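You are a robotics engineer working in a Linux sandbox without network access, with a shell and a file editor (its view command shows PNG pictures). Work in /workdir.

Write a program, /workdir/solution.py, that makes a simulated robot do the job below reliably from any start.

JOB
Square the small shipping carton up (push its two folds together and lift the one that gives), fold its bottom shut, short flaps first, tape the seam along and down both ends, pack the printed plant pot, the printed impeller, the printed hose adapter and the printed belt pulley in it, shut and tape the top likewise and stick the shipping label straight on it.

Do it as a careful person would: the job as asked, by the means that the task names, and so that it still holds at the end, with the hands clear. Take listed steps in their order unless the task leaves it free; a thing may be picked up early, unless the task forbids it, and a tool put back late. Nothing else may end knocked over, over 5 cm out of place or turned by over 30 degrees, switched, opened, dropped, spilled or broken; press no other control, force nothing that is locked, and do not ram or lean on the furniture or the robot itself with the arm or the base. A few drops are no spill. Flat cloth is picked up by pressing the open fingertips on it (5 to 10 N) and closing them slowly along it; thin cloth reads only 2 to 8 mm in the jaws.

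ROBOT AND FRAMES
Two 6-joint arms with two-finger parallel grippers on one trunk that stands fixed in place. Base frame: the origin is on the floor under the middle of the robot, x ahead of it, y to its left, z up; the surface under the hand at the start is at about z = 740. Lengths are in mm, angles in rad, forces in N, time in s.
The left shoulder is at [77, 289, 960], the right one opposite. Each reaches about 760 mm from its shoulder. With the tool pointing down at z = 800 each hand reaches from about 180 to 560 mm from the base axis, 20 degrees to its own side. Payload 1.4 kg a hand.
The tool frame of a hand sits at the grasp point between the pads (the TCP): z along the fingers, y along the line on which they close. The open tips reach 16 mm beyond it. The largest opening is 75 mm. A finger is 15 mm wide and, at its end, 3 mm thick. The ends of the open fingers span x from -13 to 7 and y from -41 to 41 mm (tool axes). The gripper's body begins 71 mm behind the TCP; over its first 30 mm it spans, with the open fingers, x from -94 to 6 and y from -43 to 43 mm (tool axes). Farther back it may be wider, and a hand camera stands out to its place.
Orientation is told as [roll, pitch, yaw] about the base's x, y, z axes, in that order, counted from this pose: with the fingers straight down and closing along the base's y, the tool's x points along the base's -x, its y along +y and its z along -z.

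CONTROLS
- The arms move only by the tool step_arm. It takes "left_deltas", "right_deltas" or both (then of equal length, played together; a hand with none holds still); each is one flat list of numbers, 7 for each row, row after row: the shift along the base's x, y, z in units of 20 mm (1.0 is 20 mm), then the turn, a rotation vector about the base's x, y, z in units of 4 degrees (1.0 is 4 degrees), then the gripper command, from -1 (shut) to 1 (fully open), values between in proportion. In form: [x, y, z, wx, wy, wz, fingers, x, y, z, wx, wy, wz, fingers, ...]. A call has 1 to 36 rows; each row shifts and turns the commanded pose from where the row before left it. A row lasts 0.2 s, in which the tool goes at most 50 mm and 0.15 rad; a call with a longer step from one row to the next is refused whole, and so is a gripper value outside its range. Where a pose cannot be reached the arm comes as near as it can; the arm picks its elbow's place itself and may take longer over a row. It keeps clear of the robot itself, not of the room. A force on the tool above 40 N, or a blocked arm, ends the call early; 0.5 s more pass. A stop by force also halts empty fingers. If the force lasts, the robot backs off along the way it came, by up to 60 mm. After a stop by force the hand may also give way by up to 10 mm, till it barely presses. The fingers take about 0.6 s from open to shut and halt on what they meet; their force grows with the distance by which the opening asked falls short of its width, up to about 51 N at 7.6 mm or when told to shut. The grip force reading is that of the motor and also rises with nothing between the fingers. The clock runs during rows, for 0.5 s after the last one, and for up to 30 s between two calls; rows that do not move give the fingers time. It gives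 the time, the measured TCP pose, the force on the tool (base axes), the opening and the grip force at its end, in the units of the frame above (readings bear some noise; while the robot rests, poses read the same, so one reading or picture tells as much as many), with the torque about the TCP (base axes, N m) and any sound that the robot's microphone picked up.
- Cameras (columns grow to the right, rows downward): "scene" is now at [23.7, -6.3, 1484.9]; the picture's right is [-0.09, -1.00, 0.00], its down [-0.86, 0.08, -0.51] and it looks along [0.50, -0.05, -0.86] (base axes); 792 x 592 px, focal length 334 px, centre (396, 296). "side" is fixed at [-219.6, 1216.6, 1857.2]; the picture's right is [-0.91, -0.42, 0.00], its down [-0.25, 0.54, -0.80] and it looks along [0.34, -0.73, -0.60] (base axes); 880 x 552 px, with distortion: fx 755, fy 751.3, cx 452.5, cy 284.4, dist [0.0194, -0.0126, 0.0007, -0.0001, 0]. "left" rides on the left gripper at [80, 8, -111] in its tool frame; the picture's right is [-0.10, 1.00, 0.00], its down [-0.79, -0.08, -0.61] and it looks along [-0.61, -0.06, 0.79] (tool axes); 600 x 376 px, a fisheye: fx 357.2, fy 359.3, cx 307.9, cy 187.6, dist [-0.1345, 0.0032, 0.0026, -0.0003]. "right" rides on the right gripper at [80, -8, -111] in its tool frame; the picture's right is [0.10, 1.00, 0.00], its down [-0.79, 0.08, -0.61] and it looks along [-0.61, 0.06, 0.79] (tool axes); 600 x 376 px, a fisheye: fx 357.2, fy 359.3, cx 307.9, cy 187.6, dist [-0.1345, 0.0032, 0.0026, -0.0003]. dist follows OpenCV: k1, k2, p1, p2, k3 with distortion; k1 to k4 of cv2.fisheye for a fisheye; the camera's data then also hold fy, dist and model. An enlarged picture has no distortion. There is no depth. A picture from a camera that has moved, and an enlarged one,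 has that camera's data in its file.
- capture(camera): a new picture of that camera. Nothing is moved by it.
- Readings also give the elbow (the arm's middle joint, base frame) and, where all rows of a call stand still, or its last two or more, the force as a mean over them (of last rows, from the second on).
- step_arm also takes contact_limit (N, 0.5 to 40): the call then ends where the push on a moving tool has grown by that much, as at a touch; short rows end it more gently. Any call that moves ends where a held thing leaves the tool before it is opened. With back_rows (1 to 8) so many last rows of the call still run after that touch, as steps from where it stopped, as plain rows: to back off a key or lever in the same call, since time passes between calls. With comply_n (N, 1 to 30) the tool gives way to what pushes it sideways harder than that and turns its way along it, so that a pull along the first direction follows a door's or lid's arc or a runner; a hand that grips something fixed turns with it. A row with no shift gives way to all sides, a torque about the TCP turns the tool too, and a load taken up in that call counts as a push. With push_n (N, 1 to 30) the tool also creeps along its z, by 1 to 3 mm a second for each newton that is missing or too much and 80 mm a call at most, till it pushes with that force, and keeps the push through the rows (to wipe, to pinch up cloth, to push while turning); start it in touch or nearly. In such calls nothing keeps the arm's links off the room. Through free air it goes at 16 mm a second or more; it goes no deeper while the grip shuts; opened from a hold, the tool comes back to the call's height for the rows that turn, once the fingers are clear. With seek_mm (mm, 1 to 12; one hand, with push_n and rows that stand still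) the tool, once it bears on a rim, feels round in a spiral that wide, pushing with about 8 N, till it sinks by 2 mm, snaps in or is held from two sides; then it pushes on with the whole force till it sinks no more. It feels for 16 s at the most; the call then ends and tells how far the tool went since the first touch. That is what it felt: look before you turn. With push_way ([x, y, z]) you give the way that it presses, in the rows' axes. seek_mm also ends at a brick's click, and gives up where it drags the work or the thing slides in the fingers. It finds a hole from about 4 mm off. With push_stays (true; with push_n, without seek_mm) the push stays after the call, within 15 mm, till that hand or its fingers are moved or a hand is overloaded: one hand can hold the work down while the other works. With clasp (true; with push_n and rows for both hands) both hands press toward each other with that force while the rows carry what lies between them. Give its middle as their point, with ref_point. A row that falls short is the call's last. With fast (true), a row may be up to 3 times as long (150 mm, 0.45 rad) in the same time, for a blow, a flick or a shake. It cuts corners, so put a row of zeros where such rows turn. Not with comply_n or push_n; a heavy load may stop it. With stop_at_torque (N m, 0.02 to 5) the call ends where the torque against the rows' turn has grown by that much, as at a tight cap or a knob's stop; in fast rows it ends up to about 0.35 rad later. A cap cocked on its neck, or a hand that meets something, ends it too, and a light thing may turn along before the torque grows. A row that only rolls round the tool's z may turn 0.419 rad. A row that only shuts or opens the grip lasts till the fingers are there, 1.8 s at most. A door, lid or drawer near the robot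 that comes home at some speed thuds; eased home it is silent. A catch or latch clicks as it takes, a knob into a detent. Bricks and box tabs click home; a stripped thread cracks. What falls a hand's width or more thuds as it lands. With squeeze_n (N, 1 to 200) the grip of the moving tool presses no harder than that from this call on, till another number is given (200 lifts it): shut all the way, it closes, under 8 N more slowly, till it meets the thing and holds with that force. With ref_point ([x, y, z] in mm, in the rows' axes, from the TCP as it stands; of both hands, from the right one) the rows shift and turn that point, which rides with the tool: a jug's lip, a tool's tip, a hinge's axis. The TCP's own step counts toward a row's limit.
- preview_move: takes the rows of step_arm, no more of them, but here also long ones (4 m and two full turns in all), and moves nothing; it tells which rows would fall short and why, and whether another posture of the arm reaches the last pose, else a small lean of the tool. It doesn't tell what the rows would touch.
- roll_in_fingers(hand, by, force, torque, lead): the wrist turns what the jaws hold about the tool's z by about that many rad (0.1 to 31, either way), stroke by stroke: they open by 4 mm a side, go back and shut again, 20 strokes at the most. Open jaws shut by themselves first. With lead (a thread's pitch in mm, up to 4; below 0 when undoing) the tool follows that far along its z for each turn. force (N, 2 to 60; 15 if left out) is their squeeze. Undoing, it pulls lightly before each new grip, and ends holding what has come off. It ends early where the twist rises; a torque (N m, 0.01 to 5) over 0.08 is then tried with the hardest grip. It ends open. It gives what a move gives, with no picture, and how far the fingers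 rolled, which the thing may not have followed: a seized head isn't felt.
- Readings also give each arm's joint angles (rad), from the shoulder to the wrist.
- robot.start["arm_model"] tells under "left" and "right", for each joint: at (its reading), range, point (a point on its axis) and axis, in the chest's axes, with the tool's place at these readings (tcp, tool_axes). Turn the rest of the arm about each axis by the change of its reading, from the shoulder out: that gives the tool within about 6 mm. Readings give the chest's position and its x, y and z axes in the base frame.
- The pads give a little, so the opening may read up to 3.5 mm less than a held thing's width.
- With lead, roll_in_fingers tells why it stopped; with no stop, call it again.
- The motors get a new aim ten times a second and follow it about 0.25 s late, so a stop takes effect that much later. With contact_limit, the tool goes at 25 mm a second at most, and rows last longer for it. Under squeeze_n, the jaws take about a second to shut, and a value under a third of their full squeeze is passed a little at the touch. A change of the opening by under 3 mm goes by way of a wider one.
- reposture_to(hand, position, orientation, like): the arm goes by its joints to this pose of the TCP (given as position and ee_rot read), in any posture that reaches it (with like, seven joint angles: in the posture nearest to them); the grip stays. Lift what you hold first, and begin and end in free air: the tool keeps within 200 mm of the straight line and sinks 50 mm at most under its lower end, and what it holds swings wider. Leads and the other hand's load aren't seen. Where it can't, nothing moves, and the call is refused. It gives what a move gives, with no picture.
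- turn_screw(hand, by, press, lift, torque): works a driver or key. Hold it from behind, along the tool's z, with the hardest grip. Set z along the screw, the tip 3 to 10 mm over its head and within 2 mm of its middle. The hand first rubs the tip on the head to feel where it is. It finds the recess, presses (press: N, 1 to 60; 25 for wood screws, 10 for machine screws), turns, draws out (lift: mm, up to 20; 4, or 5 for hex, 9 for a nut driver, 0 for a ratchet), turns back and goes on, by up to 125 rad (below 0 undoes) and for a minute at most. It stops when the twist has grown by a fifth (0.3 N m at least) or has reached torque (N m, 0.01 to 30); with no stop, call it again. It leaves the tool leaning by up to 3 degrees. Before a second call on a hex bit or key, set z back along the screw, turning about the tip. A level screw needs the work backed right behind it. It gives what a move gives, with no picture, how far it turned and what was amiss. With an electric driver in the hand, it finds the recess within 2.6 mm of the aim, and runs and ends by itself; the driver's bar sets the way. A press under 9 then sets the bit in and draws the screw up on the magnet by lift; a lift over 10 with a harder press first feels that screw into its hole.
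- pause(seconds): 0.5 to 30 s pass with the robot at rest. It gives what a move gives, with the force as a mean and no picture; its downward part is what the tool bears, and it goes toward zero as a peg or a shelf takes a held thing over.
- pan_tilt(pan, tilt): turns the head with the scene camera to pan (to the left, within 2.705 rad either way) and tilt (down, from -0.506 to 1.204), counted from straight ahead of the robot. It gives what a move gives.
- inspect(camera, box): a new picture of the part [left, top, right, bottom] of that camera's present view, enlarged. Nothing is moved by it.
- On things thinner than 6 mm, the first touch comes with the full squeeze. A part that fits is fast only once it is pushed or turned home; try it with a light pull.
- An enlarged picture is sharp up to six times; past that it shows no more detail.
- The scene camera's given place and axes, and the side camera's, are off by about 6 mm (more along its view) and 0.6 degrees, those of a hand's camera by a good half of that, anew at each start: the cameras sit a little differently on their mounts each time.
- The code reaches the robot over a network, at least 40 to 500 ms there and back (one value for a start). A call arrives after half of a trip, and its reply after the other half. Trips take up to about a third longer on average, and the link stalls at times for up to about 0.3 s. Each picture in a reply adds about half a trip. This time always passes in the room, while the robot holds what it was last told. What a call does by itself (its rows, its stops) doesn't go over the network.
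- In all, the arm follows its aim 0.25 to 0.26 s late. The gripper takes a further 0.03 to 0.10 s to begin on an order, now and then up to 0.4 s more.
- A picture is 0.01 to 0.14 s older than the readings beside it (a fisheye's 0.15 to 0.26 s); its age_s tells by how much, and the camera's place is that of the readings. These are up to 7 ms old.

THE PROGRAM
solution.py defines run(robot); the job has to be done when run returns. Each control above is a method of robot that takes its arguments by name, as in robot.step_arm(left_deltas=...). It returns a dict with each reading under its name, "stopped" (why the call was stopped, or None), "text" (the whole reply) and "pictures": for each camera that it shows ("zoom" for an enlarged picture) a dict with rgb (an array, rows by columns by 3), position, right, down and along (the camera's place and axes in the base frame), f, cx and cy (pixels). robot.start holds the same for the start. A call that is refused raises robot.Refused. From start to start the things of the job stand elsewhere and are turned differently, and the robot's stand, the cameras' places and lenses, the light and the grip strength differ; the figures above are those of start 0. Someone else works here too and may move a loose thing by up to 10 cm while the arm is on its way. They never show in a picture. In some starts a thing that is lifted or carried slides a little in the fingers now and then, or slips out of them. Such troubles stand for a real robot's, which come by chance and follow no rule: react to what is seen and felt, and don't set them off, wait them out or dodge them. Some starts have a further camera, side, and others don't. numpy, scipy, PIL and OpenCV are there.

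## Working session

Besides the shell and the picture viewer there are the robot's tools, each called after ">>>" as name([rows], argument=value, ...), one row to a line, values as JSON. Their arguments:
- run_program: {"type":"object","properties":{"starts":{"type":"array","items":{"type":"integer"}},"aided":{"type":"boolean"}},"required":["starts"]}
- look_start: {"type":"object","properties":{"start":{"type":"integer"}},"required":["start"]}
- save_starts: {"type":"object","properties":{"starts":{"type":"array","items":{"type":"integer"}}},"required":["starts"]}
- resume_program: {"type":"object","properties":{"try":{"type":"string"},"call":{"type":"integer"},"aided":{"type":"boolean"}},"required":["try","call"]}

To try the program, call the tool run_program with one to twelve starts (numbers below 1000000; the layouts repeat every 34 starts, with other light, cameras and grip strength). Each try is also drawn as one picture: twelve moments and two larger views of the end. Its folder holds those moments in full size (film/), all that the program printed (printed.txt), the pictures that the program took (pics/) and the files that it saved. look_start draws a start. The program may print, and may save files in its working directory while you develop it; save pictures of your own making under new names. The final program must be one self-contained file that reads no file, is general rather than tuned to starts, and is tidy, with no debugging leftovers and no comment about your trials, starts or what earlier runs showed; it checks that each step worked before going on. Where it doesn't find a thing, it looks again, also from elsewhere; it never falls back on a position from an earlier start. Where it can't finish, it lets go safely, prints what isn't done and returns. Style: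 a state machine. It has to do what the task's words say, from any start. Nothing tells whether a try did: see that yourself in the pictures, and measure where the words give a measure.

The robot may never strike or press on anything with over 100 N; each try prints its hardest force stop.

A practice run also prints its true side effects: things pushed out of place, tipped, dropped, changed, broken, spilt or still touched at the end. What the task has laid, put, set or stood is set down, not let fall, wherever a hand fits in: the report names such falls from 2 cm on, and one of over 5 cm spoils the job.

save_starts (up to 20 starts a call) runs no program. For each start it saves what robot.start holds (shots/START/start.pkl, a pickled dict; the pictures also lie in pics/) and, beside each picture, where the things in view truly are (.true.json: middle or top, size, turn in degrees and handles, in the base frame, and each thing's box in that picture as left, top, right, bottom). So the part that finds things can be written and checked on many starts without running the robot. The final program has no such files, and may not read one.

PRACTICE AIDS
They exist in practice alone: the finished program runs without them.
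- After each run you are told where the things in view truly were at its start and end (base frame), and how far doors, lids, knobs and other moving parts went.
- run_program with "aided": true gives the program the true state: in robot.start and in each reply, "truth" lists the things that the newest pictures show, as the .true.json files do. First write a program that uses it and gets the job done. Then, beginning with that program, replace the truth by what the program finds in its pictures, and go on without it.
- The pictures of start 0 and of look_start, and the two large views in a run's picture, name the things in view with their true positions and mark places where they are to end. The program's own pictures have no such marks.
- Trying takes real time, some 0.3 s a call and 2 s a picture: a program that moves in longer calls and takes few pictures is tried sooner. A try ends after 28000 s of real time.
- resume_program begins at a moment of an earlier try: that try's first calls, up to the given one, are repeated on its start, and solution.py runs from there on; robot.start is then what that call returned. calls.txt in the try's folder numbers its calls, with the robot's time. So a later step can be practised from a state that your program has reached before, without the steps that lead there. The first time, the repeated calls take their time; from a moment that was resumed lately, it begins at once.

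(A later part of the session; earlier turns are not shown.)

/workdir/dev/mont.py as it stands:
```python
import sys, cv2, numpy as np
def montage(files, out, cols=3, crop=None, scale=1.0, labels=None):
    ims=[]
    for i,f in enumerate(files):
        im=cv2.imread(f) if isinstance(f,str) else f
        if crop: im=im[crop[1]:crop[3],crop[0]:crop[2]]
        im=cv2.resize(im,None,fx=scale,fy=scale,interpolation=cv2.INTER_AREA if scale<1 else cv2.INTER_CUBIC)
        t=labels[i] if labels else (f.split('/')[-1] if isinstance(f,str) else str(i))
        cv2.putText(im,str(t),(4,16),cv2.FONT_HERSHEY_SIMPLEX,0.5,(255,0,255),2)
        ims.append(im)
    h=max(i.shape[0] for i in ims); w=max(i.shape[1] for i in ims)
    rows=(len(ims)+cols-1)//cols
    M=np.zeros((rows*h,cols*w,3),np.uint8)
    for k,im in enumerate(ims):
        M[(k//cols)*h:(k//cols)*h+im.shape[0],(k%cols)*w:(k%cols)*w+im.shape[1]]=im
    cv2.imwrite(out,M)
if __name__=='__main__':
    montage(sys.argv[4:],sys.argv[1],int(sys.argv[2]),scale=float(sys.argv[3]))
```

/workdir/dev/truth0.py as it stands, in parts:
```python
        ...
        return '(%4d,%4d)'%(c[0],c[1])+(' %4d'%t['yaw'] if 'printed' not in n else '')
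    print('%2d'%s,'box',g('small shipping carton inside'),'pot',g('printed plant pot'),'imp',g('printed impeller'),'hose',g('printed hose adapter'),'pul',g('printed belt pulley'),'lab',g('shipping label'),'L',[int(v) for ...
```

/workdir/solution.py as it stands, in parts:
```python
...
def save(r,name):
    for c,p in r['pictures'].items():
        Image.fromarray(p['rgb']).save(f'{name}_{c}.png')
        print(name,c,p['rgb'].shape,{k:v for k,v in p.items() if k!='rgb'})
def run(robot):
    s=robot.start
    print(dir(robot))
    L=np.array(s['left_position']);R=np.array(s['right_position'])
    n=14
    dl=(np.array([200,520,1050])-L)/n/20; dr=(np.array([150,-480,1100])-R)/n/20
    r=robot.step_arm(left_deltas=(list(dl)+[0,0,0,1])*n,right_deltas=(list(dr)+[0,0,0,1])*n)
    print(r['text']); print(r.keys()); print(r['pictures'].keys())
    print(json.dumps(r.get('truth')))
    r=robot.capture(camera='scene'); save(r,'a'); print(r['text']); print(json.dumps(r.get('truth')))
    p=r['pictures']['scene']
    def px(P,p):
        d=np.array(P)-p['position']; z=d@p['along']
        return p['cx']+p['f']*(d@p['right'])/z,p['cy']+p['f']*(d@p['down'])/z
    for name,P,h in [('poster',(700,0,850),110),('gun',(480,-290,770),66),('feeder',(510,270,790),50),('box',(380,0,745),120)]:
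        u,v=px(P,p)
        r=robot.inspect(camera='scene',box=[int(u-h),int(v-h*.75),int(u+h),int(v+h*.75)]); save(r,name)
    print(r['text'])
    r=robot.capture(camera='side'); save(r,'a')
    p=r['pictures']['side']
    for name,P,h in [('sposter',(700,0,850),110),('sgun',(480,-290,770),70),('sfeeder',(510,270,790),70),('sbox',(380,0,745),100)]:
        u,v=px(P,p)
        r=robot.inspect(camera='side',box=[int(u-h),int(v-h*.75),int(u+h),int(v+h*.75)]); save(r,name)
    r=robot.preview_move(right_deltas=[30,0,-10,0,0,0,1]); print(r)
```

View /workdir/view/a.png

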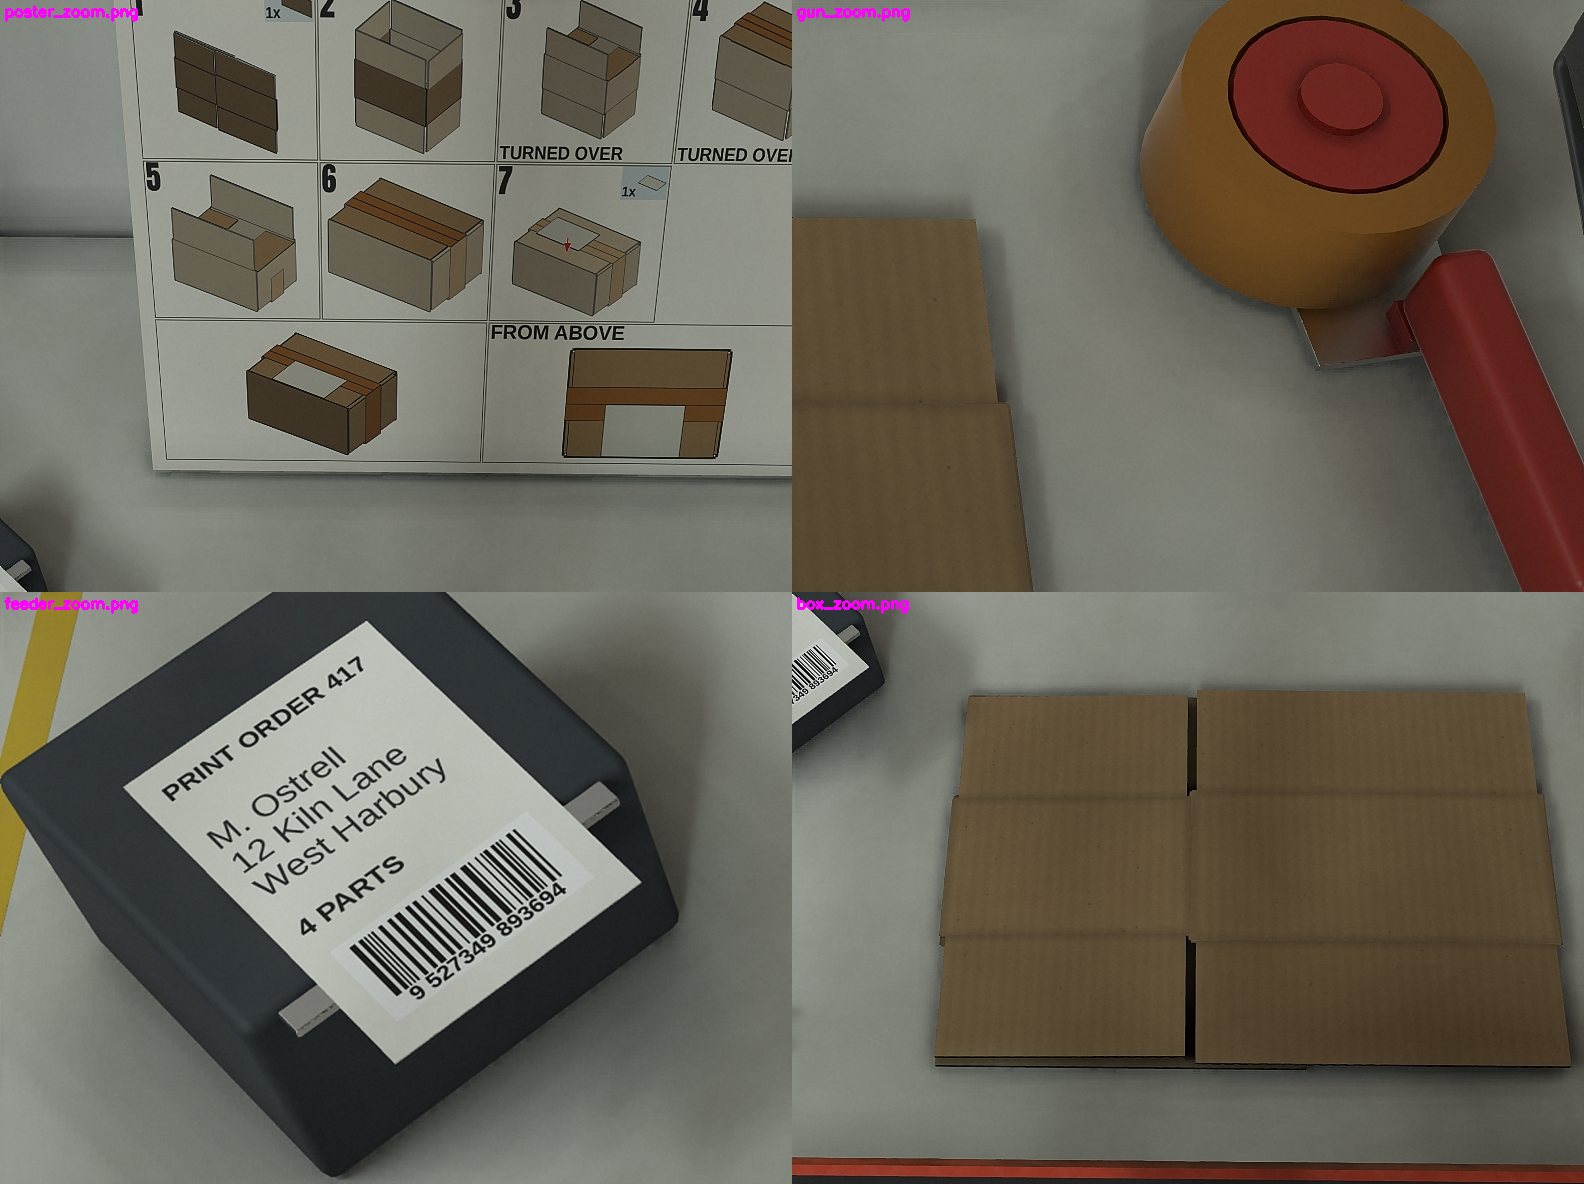

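View /workdir/view/b.png

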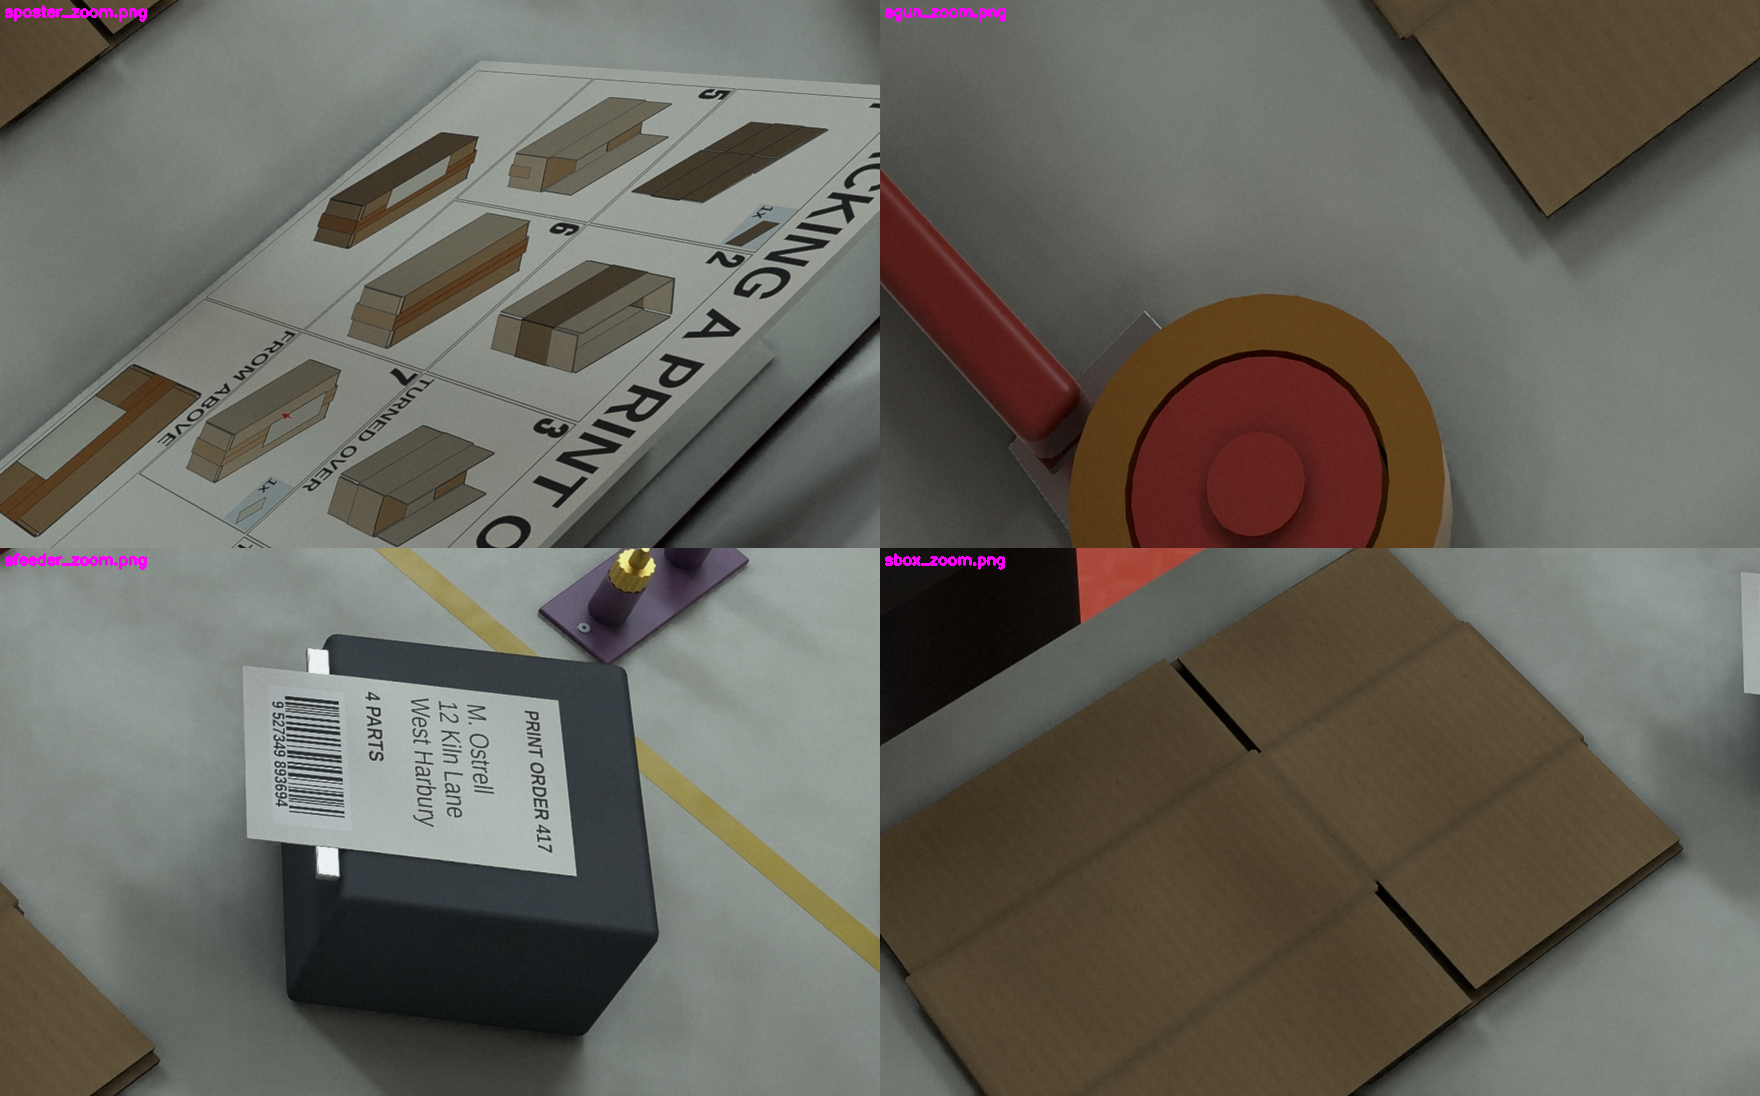

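```bash
cd /workdir; cat > dev/kin0.py <<'E'
import pickle, numpy as np
from scipy.spatial.transform import Rotation as Ro
np.set_printoptions(precision=3,suppress=True,linewidth=150)
for s in (0,5,7,9):
    d=pickle.load(open(f'/workdir/shots/{s}/start.pkl','rb'))
    for h in ('left','right'):
        m=d['arm_model'][h]
        at=np.array(m['at']); P=np.array(m['point'],float); A=np.array(m['axis'],float)
        q0=np.array([0,0,0,np.pi/2,0,np.pi/2,0])
        R=np.eye(3); t=np.zeros(3); pts=[];axs=[]
        for i in range(7):
            pts.append(R@P[i]+t); axs.append(R@A[i])
            if not A[i].any(): continue
            Ri=Ro.from_rotvec(A[i]/np.linalg.norm(A[i])*(q0[i]-at[i])).as_matrix()
            t=R@(P[i]-Ri@P[i])+t; R=R@Ri
        print(s,h); print(np.hstack([pts,axs])); print('tcp',R@np.array(m['tcp'])+t, (R@np.array(m['tool_axes']).T).ravel())
    if s==5: break
E
python3 dev/kin0.py
```

```text
0 left
[[ 60.    300.    -40.9     0.      0.     -1.   ]
 [ 80.002 299.937  -0.      0.      1.      0.   ]
 [ 80.002 299.937  -0.      0.      0.      0.   ]
 [ 79.995 300.015 263.991   0.      1.     -0.   ]
 [325.069 299.944 324.005   0.      1.     -0.   ]
 [399.031 299.996 363.427   0.     -0.      1.   ]
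 [434.369 299.976 323.95   -1.      0.      0.   ]]
tcp [565.41 299.95 279.97] [-0.  0.  1.  0.  1. -0. -1.  0. -0.]
0 right
[[  60.    -300.     -40.9      0.       0.       1.   ]
 [  79.97  -299.997   -0.       0.       1.       0.   ]
 [  79.97  -299.997   -0.       0.       0.       0.   ]
 [  79.958 -299.982  263.977    0.       1.      -0.   ]
 [ 324.982 -299.982  323.958    0.       1.      -0.   ]
 [ 398.91  -300.03   363.503   -0.       0.      -1.   ]
 [ 434.283 -300.054  323.989    1.       0.      -0.   ]]
tcp [ 565.211 -300.006  279.961] [-0. -0.  1. -0.  1.  0. -1. -0. -0.]
5 left
[[ 60.    300.    -40.9     0.      0.     -1.   ]
 [ 80.048 299.967   0.      0.      1.      0.   ]
 [ 80.048 299.967   0.      0.      0.      0.   ]
 [ 79.991 299.997 264.041   0.      1.     -0.   ]
 [325.025 299.983 324.088   0.      1.      0.   ]
 [399.081 300.019 363.535  -0.      0.      1.   ]
 [434.328 299.983 324.034  -1.      0.     -0.   ]]
tcp [565.391 300.039 280.102] [ 0.  0.  1. -0.  1. -0. -1. -0.  0.]
5 right
[[  60.    -300.     -40.9      0.       0.       1.   ]
 [  79.962 -299.944    0.       0.       1.       0.   ]
 [  79.962 -299.944    0.       0.       0.       0.   ]
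 [  79.998 -299.998  264.012    0.       1.      -0.   ]
 [ 325.007 -300.044  324.033    0.       1.      -0.   ]
 [ 399.017 -300.02   363.492   -0.       0.      -1.   ]
 [ 434.307 -300.081  324.024    1.       0.      -0.   ]]
tcp [ 565.314 -299.992  280.033] [-0.  0.  1.  0.  1.  0. -1.  0. -0.]
```

```bash
cd /workdir; mkdir -p src; cat > dev/lib0.py <<'E'
import numpy as np, json, time, math, os
import cv2
from scipy.spatial.transform import Rotation as Ro
np.set_printoptions(precision=1,suppress=True,linewidth=170)
A=lambda *v: np.array(v[0] if len(v)==1 else v,float)
def unit(v): v=A(v); return v/np.linalg.norm(v)
def rot(axis,deg): return Ro.from_rotvec(unit(axis)*math.radians(deg)).as_matrix()
X,Y,Z=np.eye(3)
DOWN=np.diag([-1.,1,-1])
def frame(z,x=None,y=None):
    z=unit(z)
    if x is not None:
        x=unit(A(x)-z*(A(x)@z)); y=np.cross(z,x)
    else:
        y=unit(A(y)-z*(A(y)@z)); x=np.cross(y,z)
    return np.column_stack([x,y,z])
QLO=A(-2.583,-1.536,0.035,-1.536,0.035,-2.059); QHI=A(3.019,2.059,3.054,1.536,3.107,2.059)
L1=264.; L2=math.hypot(245,60); A2=math.atan2(60,245)
def ik(hand,p,R):
    s=1 if hand=='left' else -1
    w=p-166.3*R[:,2]-44*R[:,0]-A(60,300*s,960)
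    az=math.atan2(w[1],w[0]); e=A(math.cos(az),math.sin(az),0); n=A(-e[1],e[0],0)
    z=R[:,2]; th=math.asin(max(-1,min(1,z@n))); pit=math.atan2(-z[2],z@e)
    if pit<-math.pi/2: pit+=2*math.pi
    r=w@e-20-74*math.cos(pit); h=w[2]+74*math.sin(pit); D=math.hypot(r,h)
    c=(D*D-L1*L1-L2*L2)/(2*L1*L2); b=math.acos(max(-1,min(1,c)))
    q2=math.atan2(r,h)-math.atan2(L2*math.sin(b),L1+L2*math.cos(b))
    q3=b+A2
    q4=pit-(q2+q3-math.pi/2)
    x0=-(math.sin(pit)*e+math.cos(pit)*Z); y0=np.cross(z,x0)
    roll=math.atan2(R[:,0]@y0,R[:,0]@x0)
    return A(-s*az,q2,q3,q4,math.pi/2+s*th,-s*roll), L1+L2-D
def fk(hand,q):
    s=1 if hand=='left' else -1
    R=rot(Z,math.degrees(-s*q[0])); p=A(60,300*s,960)+R@A(20,0,0); pts=[p]
    R=R@rot(Y,math.degrees(q[1])); p=p+R@A(0,0,264); pts.append(p)
    R=R@rot(Y,math.degrees(q[2])-90); p=p+R@A(245,0,60); pts.append(p)
    R=R@rot(Y,math.degrees(q[3])); p=p+R@A(74,0,0); pts.append(p)
    R=R@rot(Z,s*(math.degrees(q[4])-90))@rot(X,-s*math.degrees(q[5]))
    return p+R@A(166.3,0,-44), R@np.array([[0,0,1.],[0,1,0],[-1,0,0]]), pts
def margin(hand,p,R):
    q,slack=ik(hand,p,R)
    return min((q-QLO).min(),(QHI-q).min(),slack/200)
def px(P,p):
    d=A(P)-p['position']; x,y,z=d@p['right'],d@p['down'],d@p['along']
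    if p.get('model')=='fisheye':
        r=np.hypot(x,y); th=np.arctan2(r,z); k=p['dist']
        td=th*(1+k[0]*th**2+k[1]*th**4+k[2]*th**6+k[3]*th**8)
        return np.stack([p['cx']+p['f']*td*x/r,p['cy']+p['fy']*td*y/r],-1)
    return np.stack([p['cx']+p['f']*x/z,p['cy']+p.get('fy',p['f'])*y/z],-1)
def ray(uv,p):
    return unit(p['along']+(uv[0]-p['cx'])/p['f']*p['right']+(uv[1]-p['cy'])/p.get('fy',p['f'])*p['down'])
def onz(uv,p,z):
    d=ray(uv,p); return p['position']+d*(z-p['position'][2])/d[2]
class Bot:
    def __init__(s,robot):
        s.r=robot; s.last=robot.start; s.n=0; s.cams=dict(robot.start.get('pictures',{}))
        s.cmd={h:s.pose(h) for h in ('left','right')}
        s.g={h:s.last[h+'_gripper_width']/37.5-1 for h in ('left','right')}
    def pose(s,h):
        return A(s.last[h+'_position']),Ro.from_euler('xyz',s.last[h+'_ee_rot']).as_matrix()@DOWN
    def log(s,tag=''):
        o=f"[{s.last['time_s']:.1f}] {tag}"
        for h in ('left','right'):
            p,R=s.pose(h); cp,cR=s.cmd[h]
            o+=f" | {h[0]} {p} e{p-cp} r{np.degrees(Ro.from_matrix(R@cR.T).as_rotvec())} F{A(s.last[h+'_wrist_force'])} w{s.last[h+'_gripper_width']}"
        print(o, 'STOP '+str(s.last['stopped']) if s.last['stopped'] else '')
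        for l in s.last['text'].split('\n'):
            k=l.split(':')[0]
            if not any(k.endswith(e) for e in ('time_s','_position','_ee_rot','_wrist_force','_torque','_width','_finger_force','angles','_elbow','chest position','chest axes','tilt',"tool's z of")): print('     !',l)
    def path(s,tag='',speed=25,turn=7,**kw):
        """left/right = list of (p,R,grip) way points, played together"""
        way={h:kw.pop(h) for h in ('left','right') if h in kw}
        K=len(next(iter(way.values()))); rows={h:[] for h in way}; cur={h:s.cmd[h] for h in way}; g=dict(s.g)
        for k in range(K):
            n=1; d={}
            for h in way:
                w=way[h][k]; p=cur[h][0] if w[0] is None else A(w[0]); R=cur[h][1] if w[1] is None else w[1]
                d[h]=(p-cur[h][0],np.degrees(Ro.from_matrix(R@cur[h][1].T).as_rotvec())); cur[h]=(p,R)
                if len(w)>2 and w[2] is not None: g[h]=w[2]
                n=max(n,math.ceil(np.linalg.norm(d[h][0])/speed),math.ceil(np.linalg.norm(d[h][1])/turn))
                m=margin(h,p,R)
                if m<0.01: print('   LOW MARGIN',h,p,round(m,3),np.degrees(ik(h,p,R)[0]))
            for h in way: rows[h]+=[[*(d[h][0]/n/20),*(d[h][1]/n/4),float(np.clip(g[h],-1,1))]]*n
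        N=len(rows[h])
        for i in range(0,N,36):
            s.last=s.r.step_arm(**{h+'_deltas':[float(v) for r in rows[h][i:i+36] for v in r] for h in way},**kw)
            if s.last['stopped']: break
        for h in way: s.cmd[h]=cur[h]
        s.g=g; s.log(tag)
        if s.last['stopped'] or 'out of reach' in s.last['text']:
            for h in way: s.cmd[h]=s.pose(h)
    def go(s,tag='',**kw):
        for h in ('left','right'):
            if h in kw: kw[h]=[kw[h]]
        s.path(tag,**kw)
    def save(s,p,name):
        s.n+=1
        cv2.imwrite(f'{s.n:02d}_{name}.png',p['rgb'][...,::-1])
        json.dump({k:(v.tolist() if hasattr(v,'tolist') else v) for k,v in p.items() if k!='rgb'},open(f'{s.n:02d}_{name}.json','w'))
    def cap(s,cam,name=None):
        r=s.r.capture(camera=cam); p=r['pictures'][cam]; s.cams[cam]=p; s.truth={t['name']:t for t in r.get('truth',[])}
        s.save(p,name or cam); return p
    def zoom(s,cam,P,half,name):
        if cam not in s.cams: s.cap(cam)
        p=s.cams[cam]; u,v=px(P,p); h=half*p['f']/np.linalg.norm(A(P)-p['position']); H,W=p['rgb'].shape[:2]
        h=min(h,W/2); hv=h*H/W; u=min(max(u,h),W-h); v=min(max(v,hv),H-hv)
        r=s.r.inspect(camera=cam,box=[int(u-h),int(v-hv),int(u+h),int(v+hv)]); p=r['pictures']['zoom']; s.truth={t['name']:t for t in r.get('truth',[])}
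        s.save(p,name); return p
    def carton(s):
        print('   carton:',' '.join(f"{n[22:].replace(' flap','').replace('bottom','B').replace('top','T') or 'body'}={t.get('now',(t.get('centre'),t.get('yaw'),t.get('tilt')))}" for n,t in sorted(s.truth.items()) if 'carton' in n and 'inside' not in n))
E
cat > dev/t_kin.py <<'E'
import sys; sys.path.insert(0,'/workdir/dev')
from lib0 import *
import pickle
np.set_printoptions(precision=3)
for s in (0,7,3):
    d=pickle.load(open(f'/workdir/shots/{s}/start.pkl','rb'))
    for h in ('left','right'):
        q=np.delete(A(d[h+'_joint angles']),2); p,R,_=fk(h,q)
        Rr=Ro.from_euler('xyz',d[h+'_ee_rot']).as_matrix()@DOWN
        print(p-d[h+'_position'],np.abs(R-Rr).max(),ik(h,A(d[h+'_position']),Rr)[0]-q)
rng=np.random.default_rng(0); bad=0
for i in range(1000):
    h=('left','right')[i%2]; q=rng.uniform(A(-1,-.5,.4,-1.5,.1,-2),A(1,1.2,2,1.5,3,2)); p,R,_=fk(h,q)
    bad+=np.abs(ik(h,p,R)[0]-q).max()>1e-6
print(bad)
E
python3 dev/t_kin.py
cat > dev/e1.py <<'E'
def run(robot):
    b=Bot(robot); b.log('start')
    print(os.getcwd(), os.path.exists('/workdir/dev/lib0.py'))
    t=time.time()
    b.go('a',left=(A(330,150,960),frame(X*.3-Y,x=-Z)),right=(A(260,-520,960),rot(Z,-40)@DOWN))
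    print('wall',time.time()-t); t=time.time()
    b.cap('scene')
    b.zoom('scene',A(494,-356,769),220,'gun')
    b.zoom('scene',A(590,-330,769),110,'gunhead')
    b.zoom('scene',A(330,200,990),170,'hand')
    b.zoom('side',A(520,-356,769),220,'sgun')
    b.zoom('side',A(590,-330,769),110,'sgunhead')
    b.zoom('side',A(330,200,990),200,'shand')
    print('wall',time.time()-t); t=time.time()
    for i in range(3): b.go('still',right=(None,None))
    b.go('b',left=(A(330,150,960),frame(-Y,y=-Z)),right=(A(590,-330,860),rot(Y,-0)@DOWN))
    b.cap('right');b.zoom('right',A(590,-330,769),130,'rgun')
    b.zoom('scene',A(330,200,990),170,'hand')
    b.go('c',right=(A(640,-330,900),rot(Y,-20)@DOWN))
    b.cap('right');b.zoom('right',A(590,-330,769),130,'rgun')
    print('wall',time.time()-t); t=time.time()
E
cat dev/lib0.py dev/e1.py > solution.py
```

```text
[0.034 0.039 0.184] 0.002003162438000682 [-0.    -0.     0.001 -0.001 -0.001  0.002]
[-0.371 -0.04   0.147] 0.0015744692629622815 [ 0.     0.    -0.    -0.001  0.001  0.   ]
[ 0.237 -0.028 -0.06 ] 0.001133948802884966 [ 0.    -0.     0.     0.001  0.001  0.   ]
[ 0.244  0.135 -0.143] 0.0008181846841569581 [-0.    -0.001  0.001  0.     0.001 -0.   ]
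[0.111 0.122 0.312] 0.0009272953978780646 [ 0.    -0.001  0.003 -0.002  0.     0.001]
[ 0.284  0.103 -0.104] 0.00047943934924319525 [-0.    -0.001  0.001  0.    -0.001 -0.   ]
108
```

>>> run_program(starts=[9], aided=true)

```text
start 9: the program ran to its end; ended at 12 s after 18 calls; force stops 0; side effects: none; picture: runs/004_start9/film.png
truly, at the start (base frame, mm): small shipping carton middle [380.0, 35.0, 742.0], turned -90.0 degrees; printed plant pot middle [262.0, 386.0, 764.0], turned -70.0 degrees; small shipping carton inside top [335.0, 35.0, 818.0], turned -90.0 degrees; printed impeller middle [272.0, 264.0, 753.0], turned -128.0 degrees; printed hose adapter middle [229.0, -287.0, 759.0], turned 144.0 degrees; printed belt pulley middle [264.0, -362.0, 751.0], turned -97.0 degrees; shipping label middle [492.0, 257.0, 815.0], turned -45.0 degrees; small shipping carton back bottom flap middle [291.0, -115.0, 751.0], turned to 0.0 degrees (shut 90.0, open 0.0); small shipping carton back wall middle [380.0, -115.0, 751.0], turned to 178.0 degrees (shut 90.0, open 0.0); small shipping carton back top flap middle [469.0, -115.0, 751.0], turned to 0.0 degrees (shut 90.0, open 0.0); small shipping carton left bottom flap middle [295.0, 70.0, 748.0], turned to 0.0 degrees (shut 90.0, open 0.0); small shipping carton left wall middle [380.0, 70.0, 748.0], turned to 2.0 degrees (shut 90.0, open 0.0); label feeder middle [511.0, 276.0, 777.0], turned -45.0 degrees; small shipping carton front bottom flap middle [291.0, 35.0, 742.0], turned to 0.0 degrees (shut 90.0, open 0.0); small shipping carton left top flap middle [465.0, 70.0, 748.0], turned to 0.0 degrees (shut 90.0, open 0.0); small shipping carton front top flap middle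 [469.0, 35.0, 742.0], turned to 0.0 degrees (shut 90.0, open 0.0)
truly, at the end (base frame, mm): small shipping carton middle [380.0, 35.0, 742.0], turned -90.0 degrees; printed plant pot middle [262.0, 386.0, 764.0], turned -70.0 degrees; small shipping carton inside top [335.0, 35.0, 818.0], turned -90.0 degrees; printed impeller middle [272.0, 264.0, 753.0], turned -128.0 degrees; printed hose adapter middle [229.0, -287.0, 759.0], turned 144.0 degrees; printed belt pulley middle [264.0, -362.0, 751.0], turned -97.0 degrees; shipping label middle [492.0, 257.0, 815.0], turned -45.0 degrees; red tape gun middle [494.0, -356.0, 769.0], turned 10.0 degrees; small shipping carton left bottom flap middle [295.0, 70.0, 748.0], turned to 0.0 degrees (shut 90.0, open 0.0); small shipping carton left wall middle [380.0, 70.0, 748.0], turned to 2.0 degrees (shut 90.0, open 0.0); small shipping carton right top flap middle [465.0, -150.0, 744.0], turned to -0.0 degrees (shut 90.0, open 0.0); small shipping carton front bottom flap middle [291.0, 35.0, 742.0], turned to 0.0 degrees (shut 90.0, open 0.0); small shipping carton left top flap middle [465.0, 70.0, 748.0], turned to 0.0 degrees (shut 90.0, open 0.0); small shipping carton back top flap middle [469.0, -115.0, 751.0], turned to 0.0 degrees (shut 90.0, open 0.0); small shipping carton front top flap middle [469.0, 35.0, 742.0], turned to 0.0 degrees (shut 90.0, open 0.0); label feeder middle [511.0, 276.0, 777.0], turned -45.0 degrees
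truly, parts that move: small shipping carton back bottom flap turns from 90 (shut) to 0 (open) degrees: 0 at the start, 0 to 0 on the way, 0 at the end; small shipping carton back wall turns from 90 (shut) to 0 (open) degrees: 178 at the start, 178 to 178 on the way, 178 at the end; small shipping carton back top flap turns from 90 (shut) to 0 (open) degrees: 0 at the start, 0 to 0 on the way, 0 at the end; small shipping carton left bottom flap turns from 90 (shut) to 0 (open) degrees: 0 at the start, 0 to 0 on the way, 0 at the end; small shipping carton left wall turns from 90 (shut) to 0 (open) degrees: 2 at the start, 2 to 2 on the way, 2 at the end; small shipping carton front bottom flap turns from 90 (shut) to 0 (open) degrees: 0 at the start, 0 to 0 on the way, 0 at the end; small shipping carton left top flap turns from 90 (shut) to 0 (open) degrees: 0 at the start, 0 to 0 on the way, 0 at the end; small shipping carton front top flap turns from 90 (shut) to 0 (open) degrees: 0 at the start, 0 to 0 on the way, 0 at the end
[0.0] start | l [332.6 212.5 954.5] e[0. 0. 0.] r[0. 0. 0.] F[-1.   0.8  0.8] w74.9 | r [ 315.8 -110.3  954.8] e[0. 0. 0.] r[0. 0. 0.] F[-0.3  0.7 -0.2] w74.9 
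/workdir/runs/004_start9 True
[4.0] a | l [329.9 149.  960.4] e[-0.1 -1.   0.4] r[0.2 0.1 0.2] F[-1.3 -0.4 -2.1] w74.9 | r [ 257.1 -518.7  961.6] e[-2.9  1.3  1.6] r[-0.5 -0.3  0.1] F[-4.   6.3 -3. ] w74.9 
wall 3.6115167140960693
wall 8.138568878173828
[5.7] still | l [329.9 149.1 960.4] e[-0.1 -0.9  0.4] r[0.2 0.1 0.3] F[-0.1 -0.8  0.6] w74.9 | r [ 257.4 -518.8  961.6] e[-2.6  1.2  1.6] r[-0.5 -0.3  0.1] F[-1.2  2.8 -1.1] w74.9 
     ! left_mean force: [-0.41, -0.21, 0.84]
     ! right_mean force: [-1.42, 2.21, -1.2]
[6.5] still | l [329.9 149.1 960.3] e[-0.1 -0.9  0.3] r[0.2 0.1 0.3] F[-0.8 -1.2  0.3] w74.9 | r [ 257.4 -518.8  961.6] e[-2.6  1.2  1.6] r[-0.5 -0.3  0.1] F[-1.2  2.  -0.8] w74.9 
     ! left_mean force: [-0.38, -0.61, 0.76]
     ! right_mean force: [-1.41, 2.37, -0.95]
[7.3] still | l [329.9 149.1 960.3] e[-0.1 -0.9  0.3] r[0.2 0.1 0.3] F[-1.5 -0.5  0.4] w74.9 | r [ 257.4 -518.8  961.6] e[-2.6  1.2  1.6] r[-0.5 -0.3  0.1] F[-0.8  2.3 -1.4] w74.9 
     ! left_mean force: [-0.65, -0.65, 1.0]
     ! right_mean force: [-1.44, 2.52, -1.16]
   LOW MARGIN left [330. 150. 960.] -0.567 [ -3.   46.8 102.7 120.5   3.  -90. ]
   LOW MARGIN right [ 590. -330.  860.] -0.28 [-3.  75.8 13.8 90.4 90.  -3. ]
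[10.5] b | l [327.9 150.1 959.9] e[-2.1  0.1 -0.1] r[  2.9 -16.5   2.8] F[-6.5 -1.2  1.3] w74.9 | r [ 554.9 -376.   887.7] e[-35.1 -46.   27.7] r[-0.5 -9.9 -8.6] F[-6.1  1.  -2.5] w74.9 
     ! right hand out of reach, approached as far as the arm can: row 13 (row 13: joint 4 at its end (1 is at the shoulder); short by 10.0 mm and 0.017 rad)
   LOW MARGIN right [ 640. -330.  900.] -0.172 [-3.  70.8 13.8 75.4 89.  -2.9]
[11.8] c | l [328.1 150.3 959.8] e[ 0.2  0.2 -0.1] r[ 0.1 -0.3 -0.2] F[-4.6 -2.3  0.8] w74.9 | r [ 591.8 -373.3  884.8] e[-48.2 -43.3 -15.2] r[ 0.3  2.5 -7.5] F[-14.9   1.8  -6.1] w74.9 
     ! right hand out of reach, approached as far as the arm can: row 1 (row 1: joint 4 at its end (1 is at the shoulder); short by 14.0 mm and 0.017 rad)
wall 12.625808477401733
```

```bash
cd /workdir; d=$(ls -d runs/* | tail -1); cat $d/printed.txt; ls $d
```

```text
[0.0] start | l [332.6 212.5 954.5] e[0. 0. 0.] r[0. 0. 0.] F[-1.   0.8  0.8] w74.9 | r [ 315.8 -110.3  954.8] e[0. 0. 0.] r[0. 0. 0.] F[-0.3  0.7 -0.2] w74.9 
/workdir/runs/004_start9 True
[4.0] a | l [329.9 149.  960.4] e[-0.1 -1.   0.4] r[0.2 0.1 0.2] F[-1.3 -0.4 -2.1] w74.9 | r [ 257.1 -518.7  961.6] e[-2.9  1.3  1.6] r[-0.5 -0.3  0.1] F[-4.   6.3 -3. ] w74.9 
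wall 3.6115167140960693
wall 8.138568878173828
[5.7] still | l [329.9 149.1 960.4] e[-0.1 -0.9  0.4] r[0.2 0.1 0.3] F[-0.1 -0.8  0.6] w74.9 | r [ 257.4 -518.8  961.6] e[-2.6  1.2  1.6] r[-0.5 -0.3  0.1] F[-1.2  2.8 -1.1] w74.9 
     ! left_mean force: [-0.41, -0.21, 0.84]
     ! right_mean force: [-1.42, 2.21, -1.2]
[6.5] still | l [329.9 149.1 960.3] e[-0.1 -0.9  0.3] r[0.2 0.1 0.3] F[-0.8 -1.2  0.3] w74.9 | r [ 257.4 -518.8  961.6] e[-2.6  1.2  1.6] r[-0.5 -0.3  0.1] F[-1.2  2.  -0.8] w74.9 
     ! left_mean force: [-0.38, -0.61, 0.76]
     ! right_mean force: [-1.41, 2.37, -0.95]
[7.3] still | l [329.9 149.1 960.3] e[-0.1 -0.9  0.3] r[0.2 0.1 0.3] F[-1.5 -0.5  0.4] w74.9 | r [ 257.4 -518.8  961.6] e[-2.6  1.2  1.6] r[-0.5 -0.3  0.1] F[-0.8  2.3 -1.4] w74.9 
     ! left_mean force: [-0.65, -0.65, 1.0]
     ! right_mean force: [-1.44, 2.52, -1.16]
   LOW MARGIN left [330. 150. 960.] -0.567 [ -3.   46.8 102.7 120.5   3.  -90. ]
   LOW MARGIN right [ 590. -330.  860.] -0.28 [-3.  75.8 13.8 90.4 90.  -3. ]
[10.5] b | l [327.9 150.1 959.9] e[-2.1  0.1 -0.1] r[  2.9 -16.5   2.8] F[-6.5 -1.2  1.3] w74.9 | r [ 554.9 -376.   887.7] e[-35.1 -46.   27.7] r[-0.5 -9.9 -8.6] F[-6.1  1.  -2.5] w74.9 
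     ! right hand out of reach, approached as far as the arm can: row 13 (row 13: joint 4 at its end (1 is at the shoulder); short by 10.0 mm and 0.017 rad)
   LOW MARGIN right [ 640. -330.  900.] -0.172 [-3.  70.8 13.8 75.4 89.  -2.9]
[11.8] c | l [328.1 150.3 959.8] e[ 0.2  0.2 -0.1] r[ 0.1 -0.3 -0.2] F[-4.6 -2.3  0.8] w74.9 | r [ 591.8 -373.3  884.8] e[-48.2 -43.3 -15.2] r[ 0.3  2.5 -7.5] F[-14.9   1.8  -6.1] w74.9 
     ! right hand out of reach, approached as far as the arm can: row 1 (row 1: joint 4 at its end (1 is at the shoulder); short by 14.0 mm and 0.017 rad)
wall 12.625808477401733
01_scene.json
01_scene.png
02_gun.json
02_gun.png
03_gunhead.json
03_gunhead.png
04_hand.json
04_hand.png
05_sgun.json
05_sgun.png
06_sgunhead.json
06_sgunhead.png
07_shand.json
07_shand.png
08_right.json
08_right.png
09_rgun.json
09_rgun.png
10_hand.json
10_hand.png
11_right.json
11_right.png
12_rgun.json
12_rgun.png
calls.txt
film
film.png
pics
printed.txt
solution.py
```

```bash
cd /workdir; d=runs/004_start9; python3 dev/mont.py view/a.png 2 1 $d/{02_gun,03_gunhead,05_sgun,06_sgunhead}.png;  python3 dev/mont.py view/b.png 2 1 $d/{04_hand,07_shand,10_hand,12_rgun}.png
```

```text
(no output)
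```

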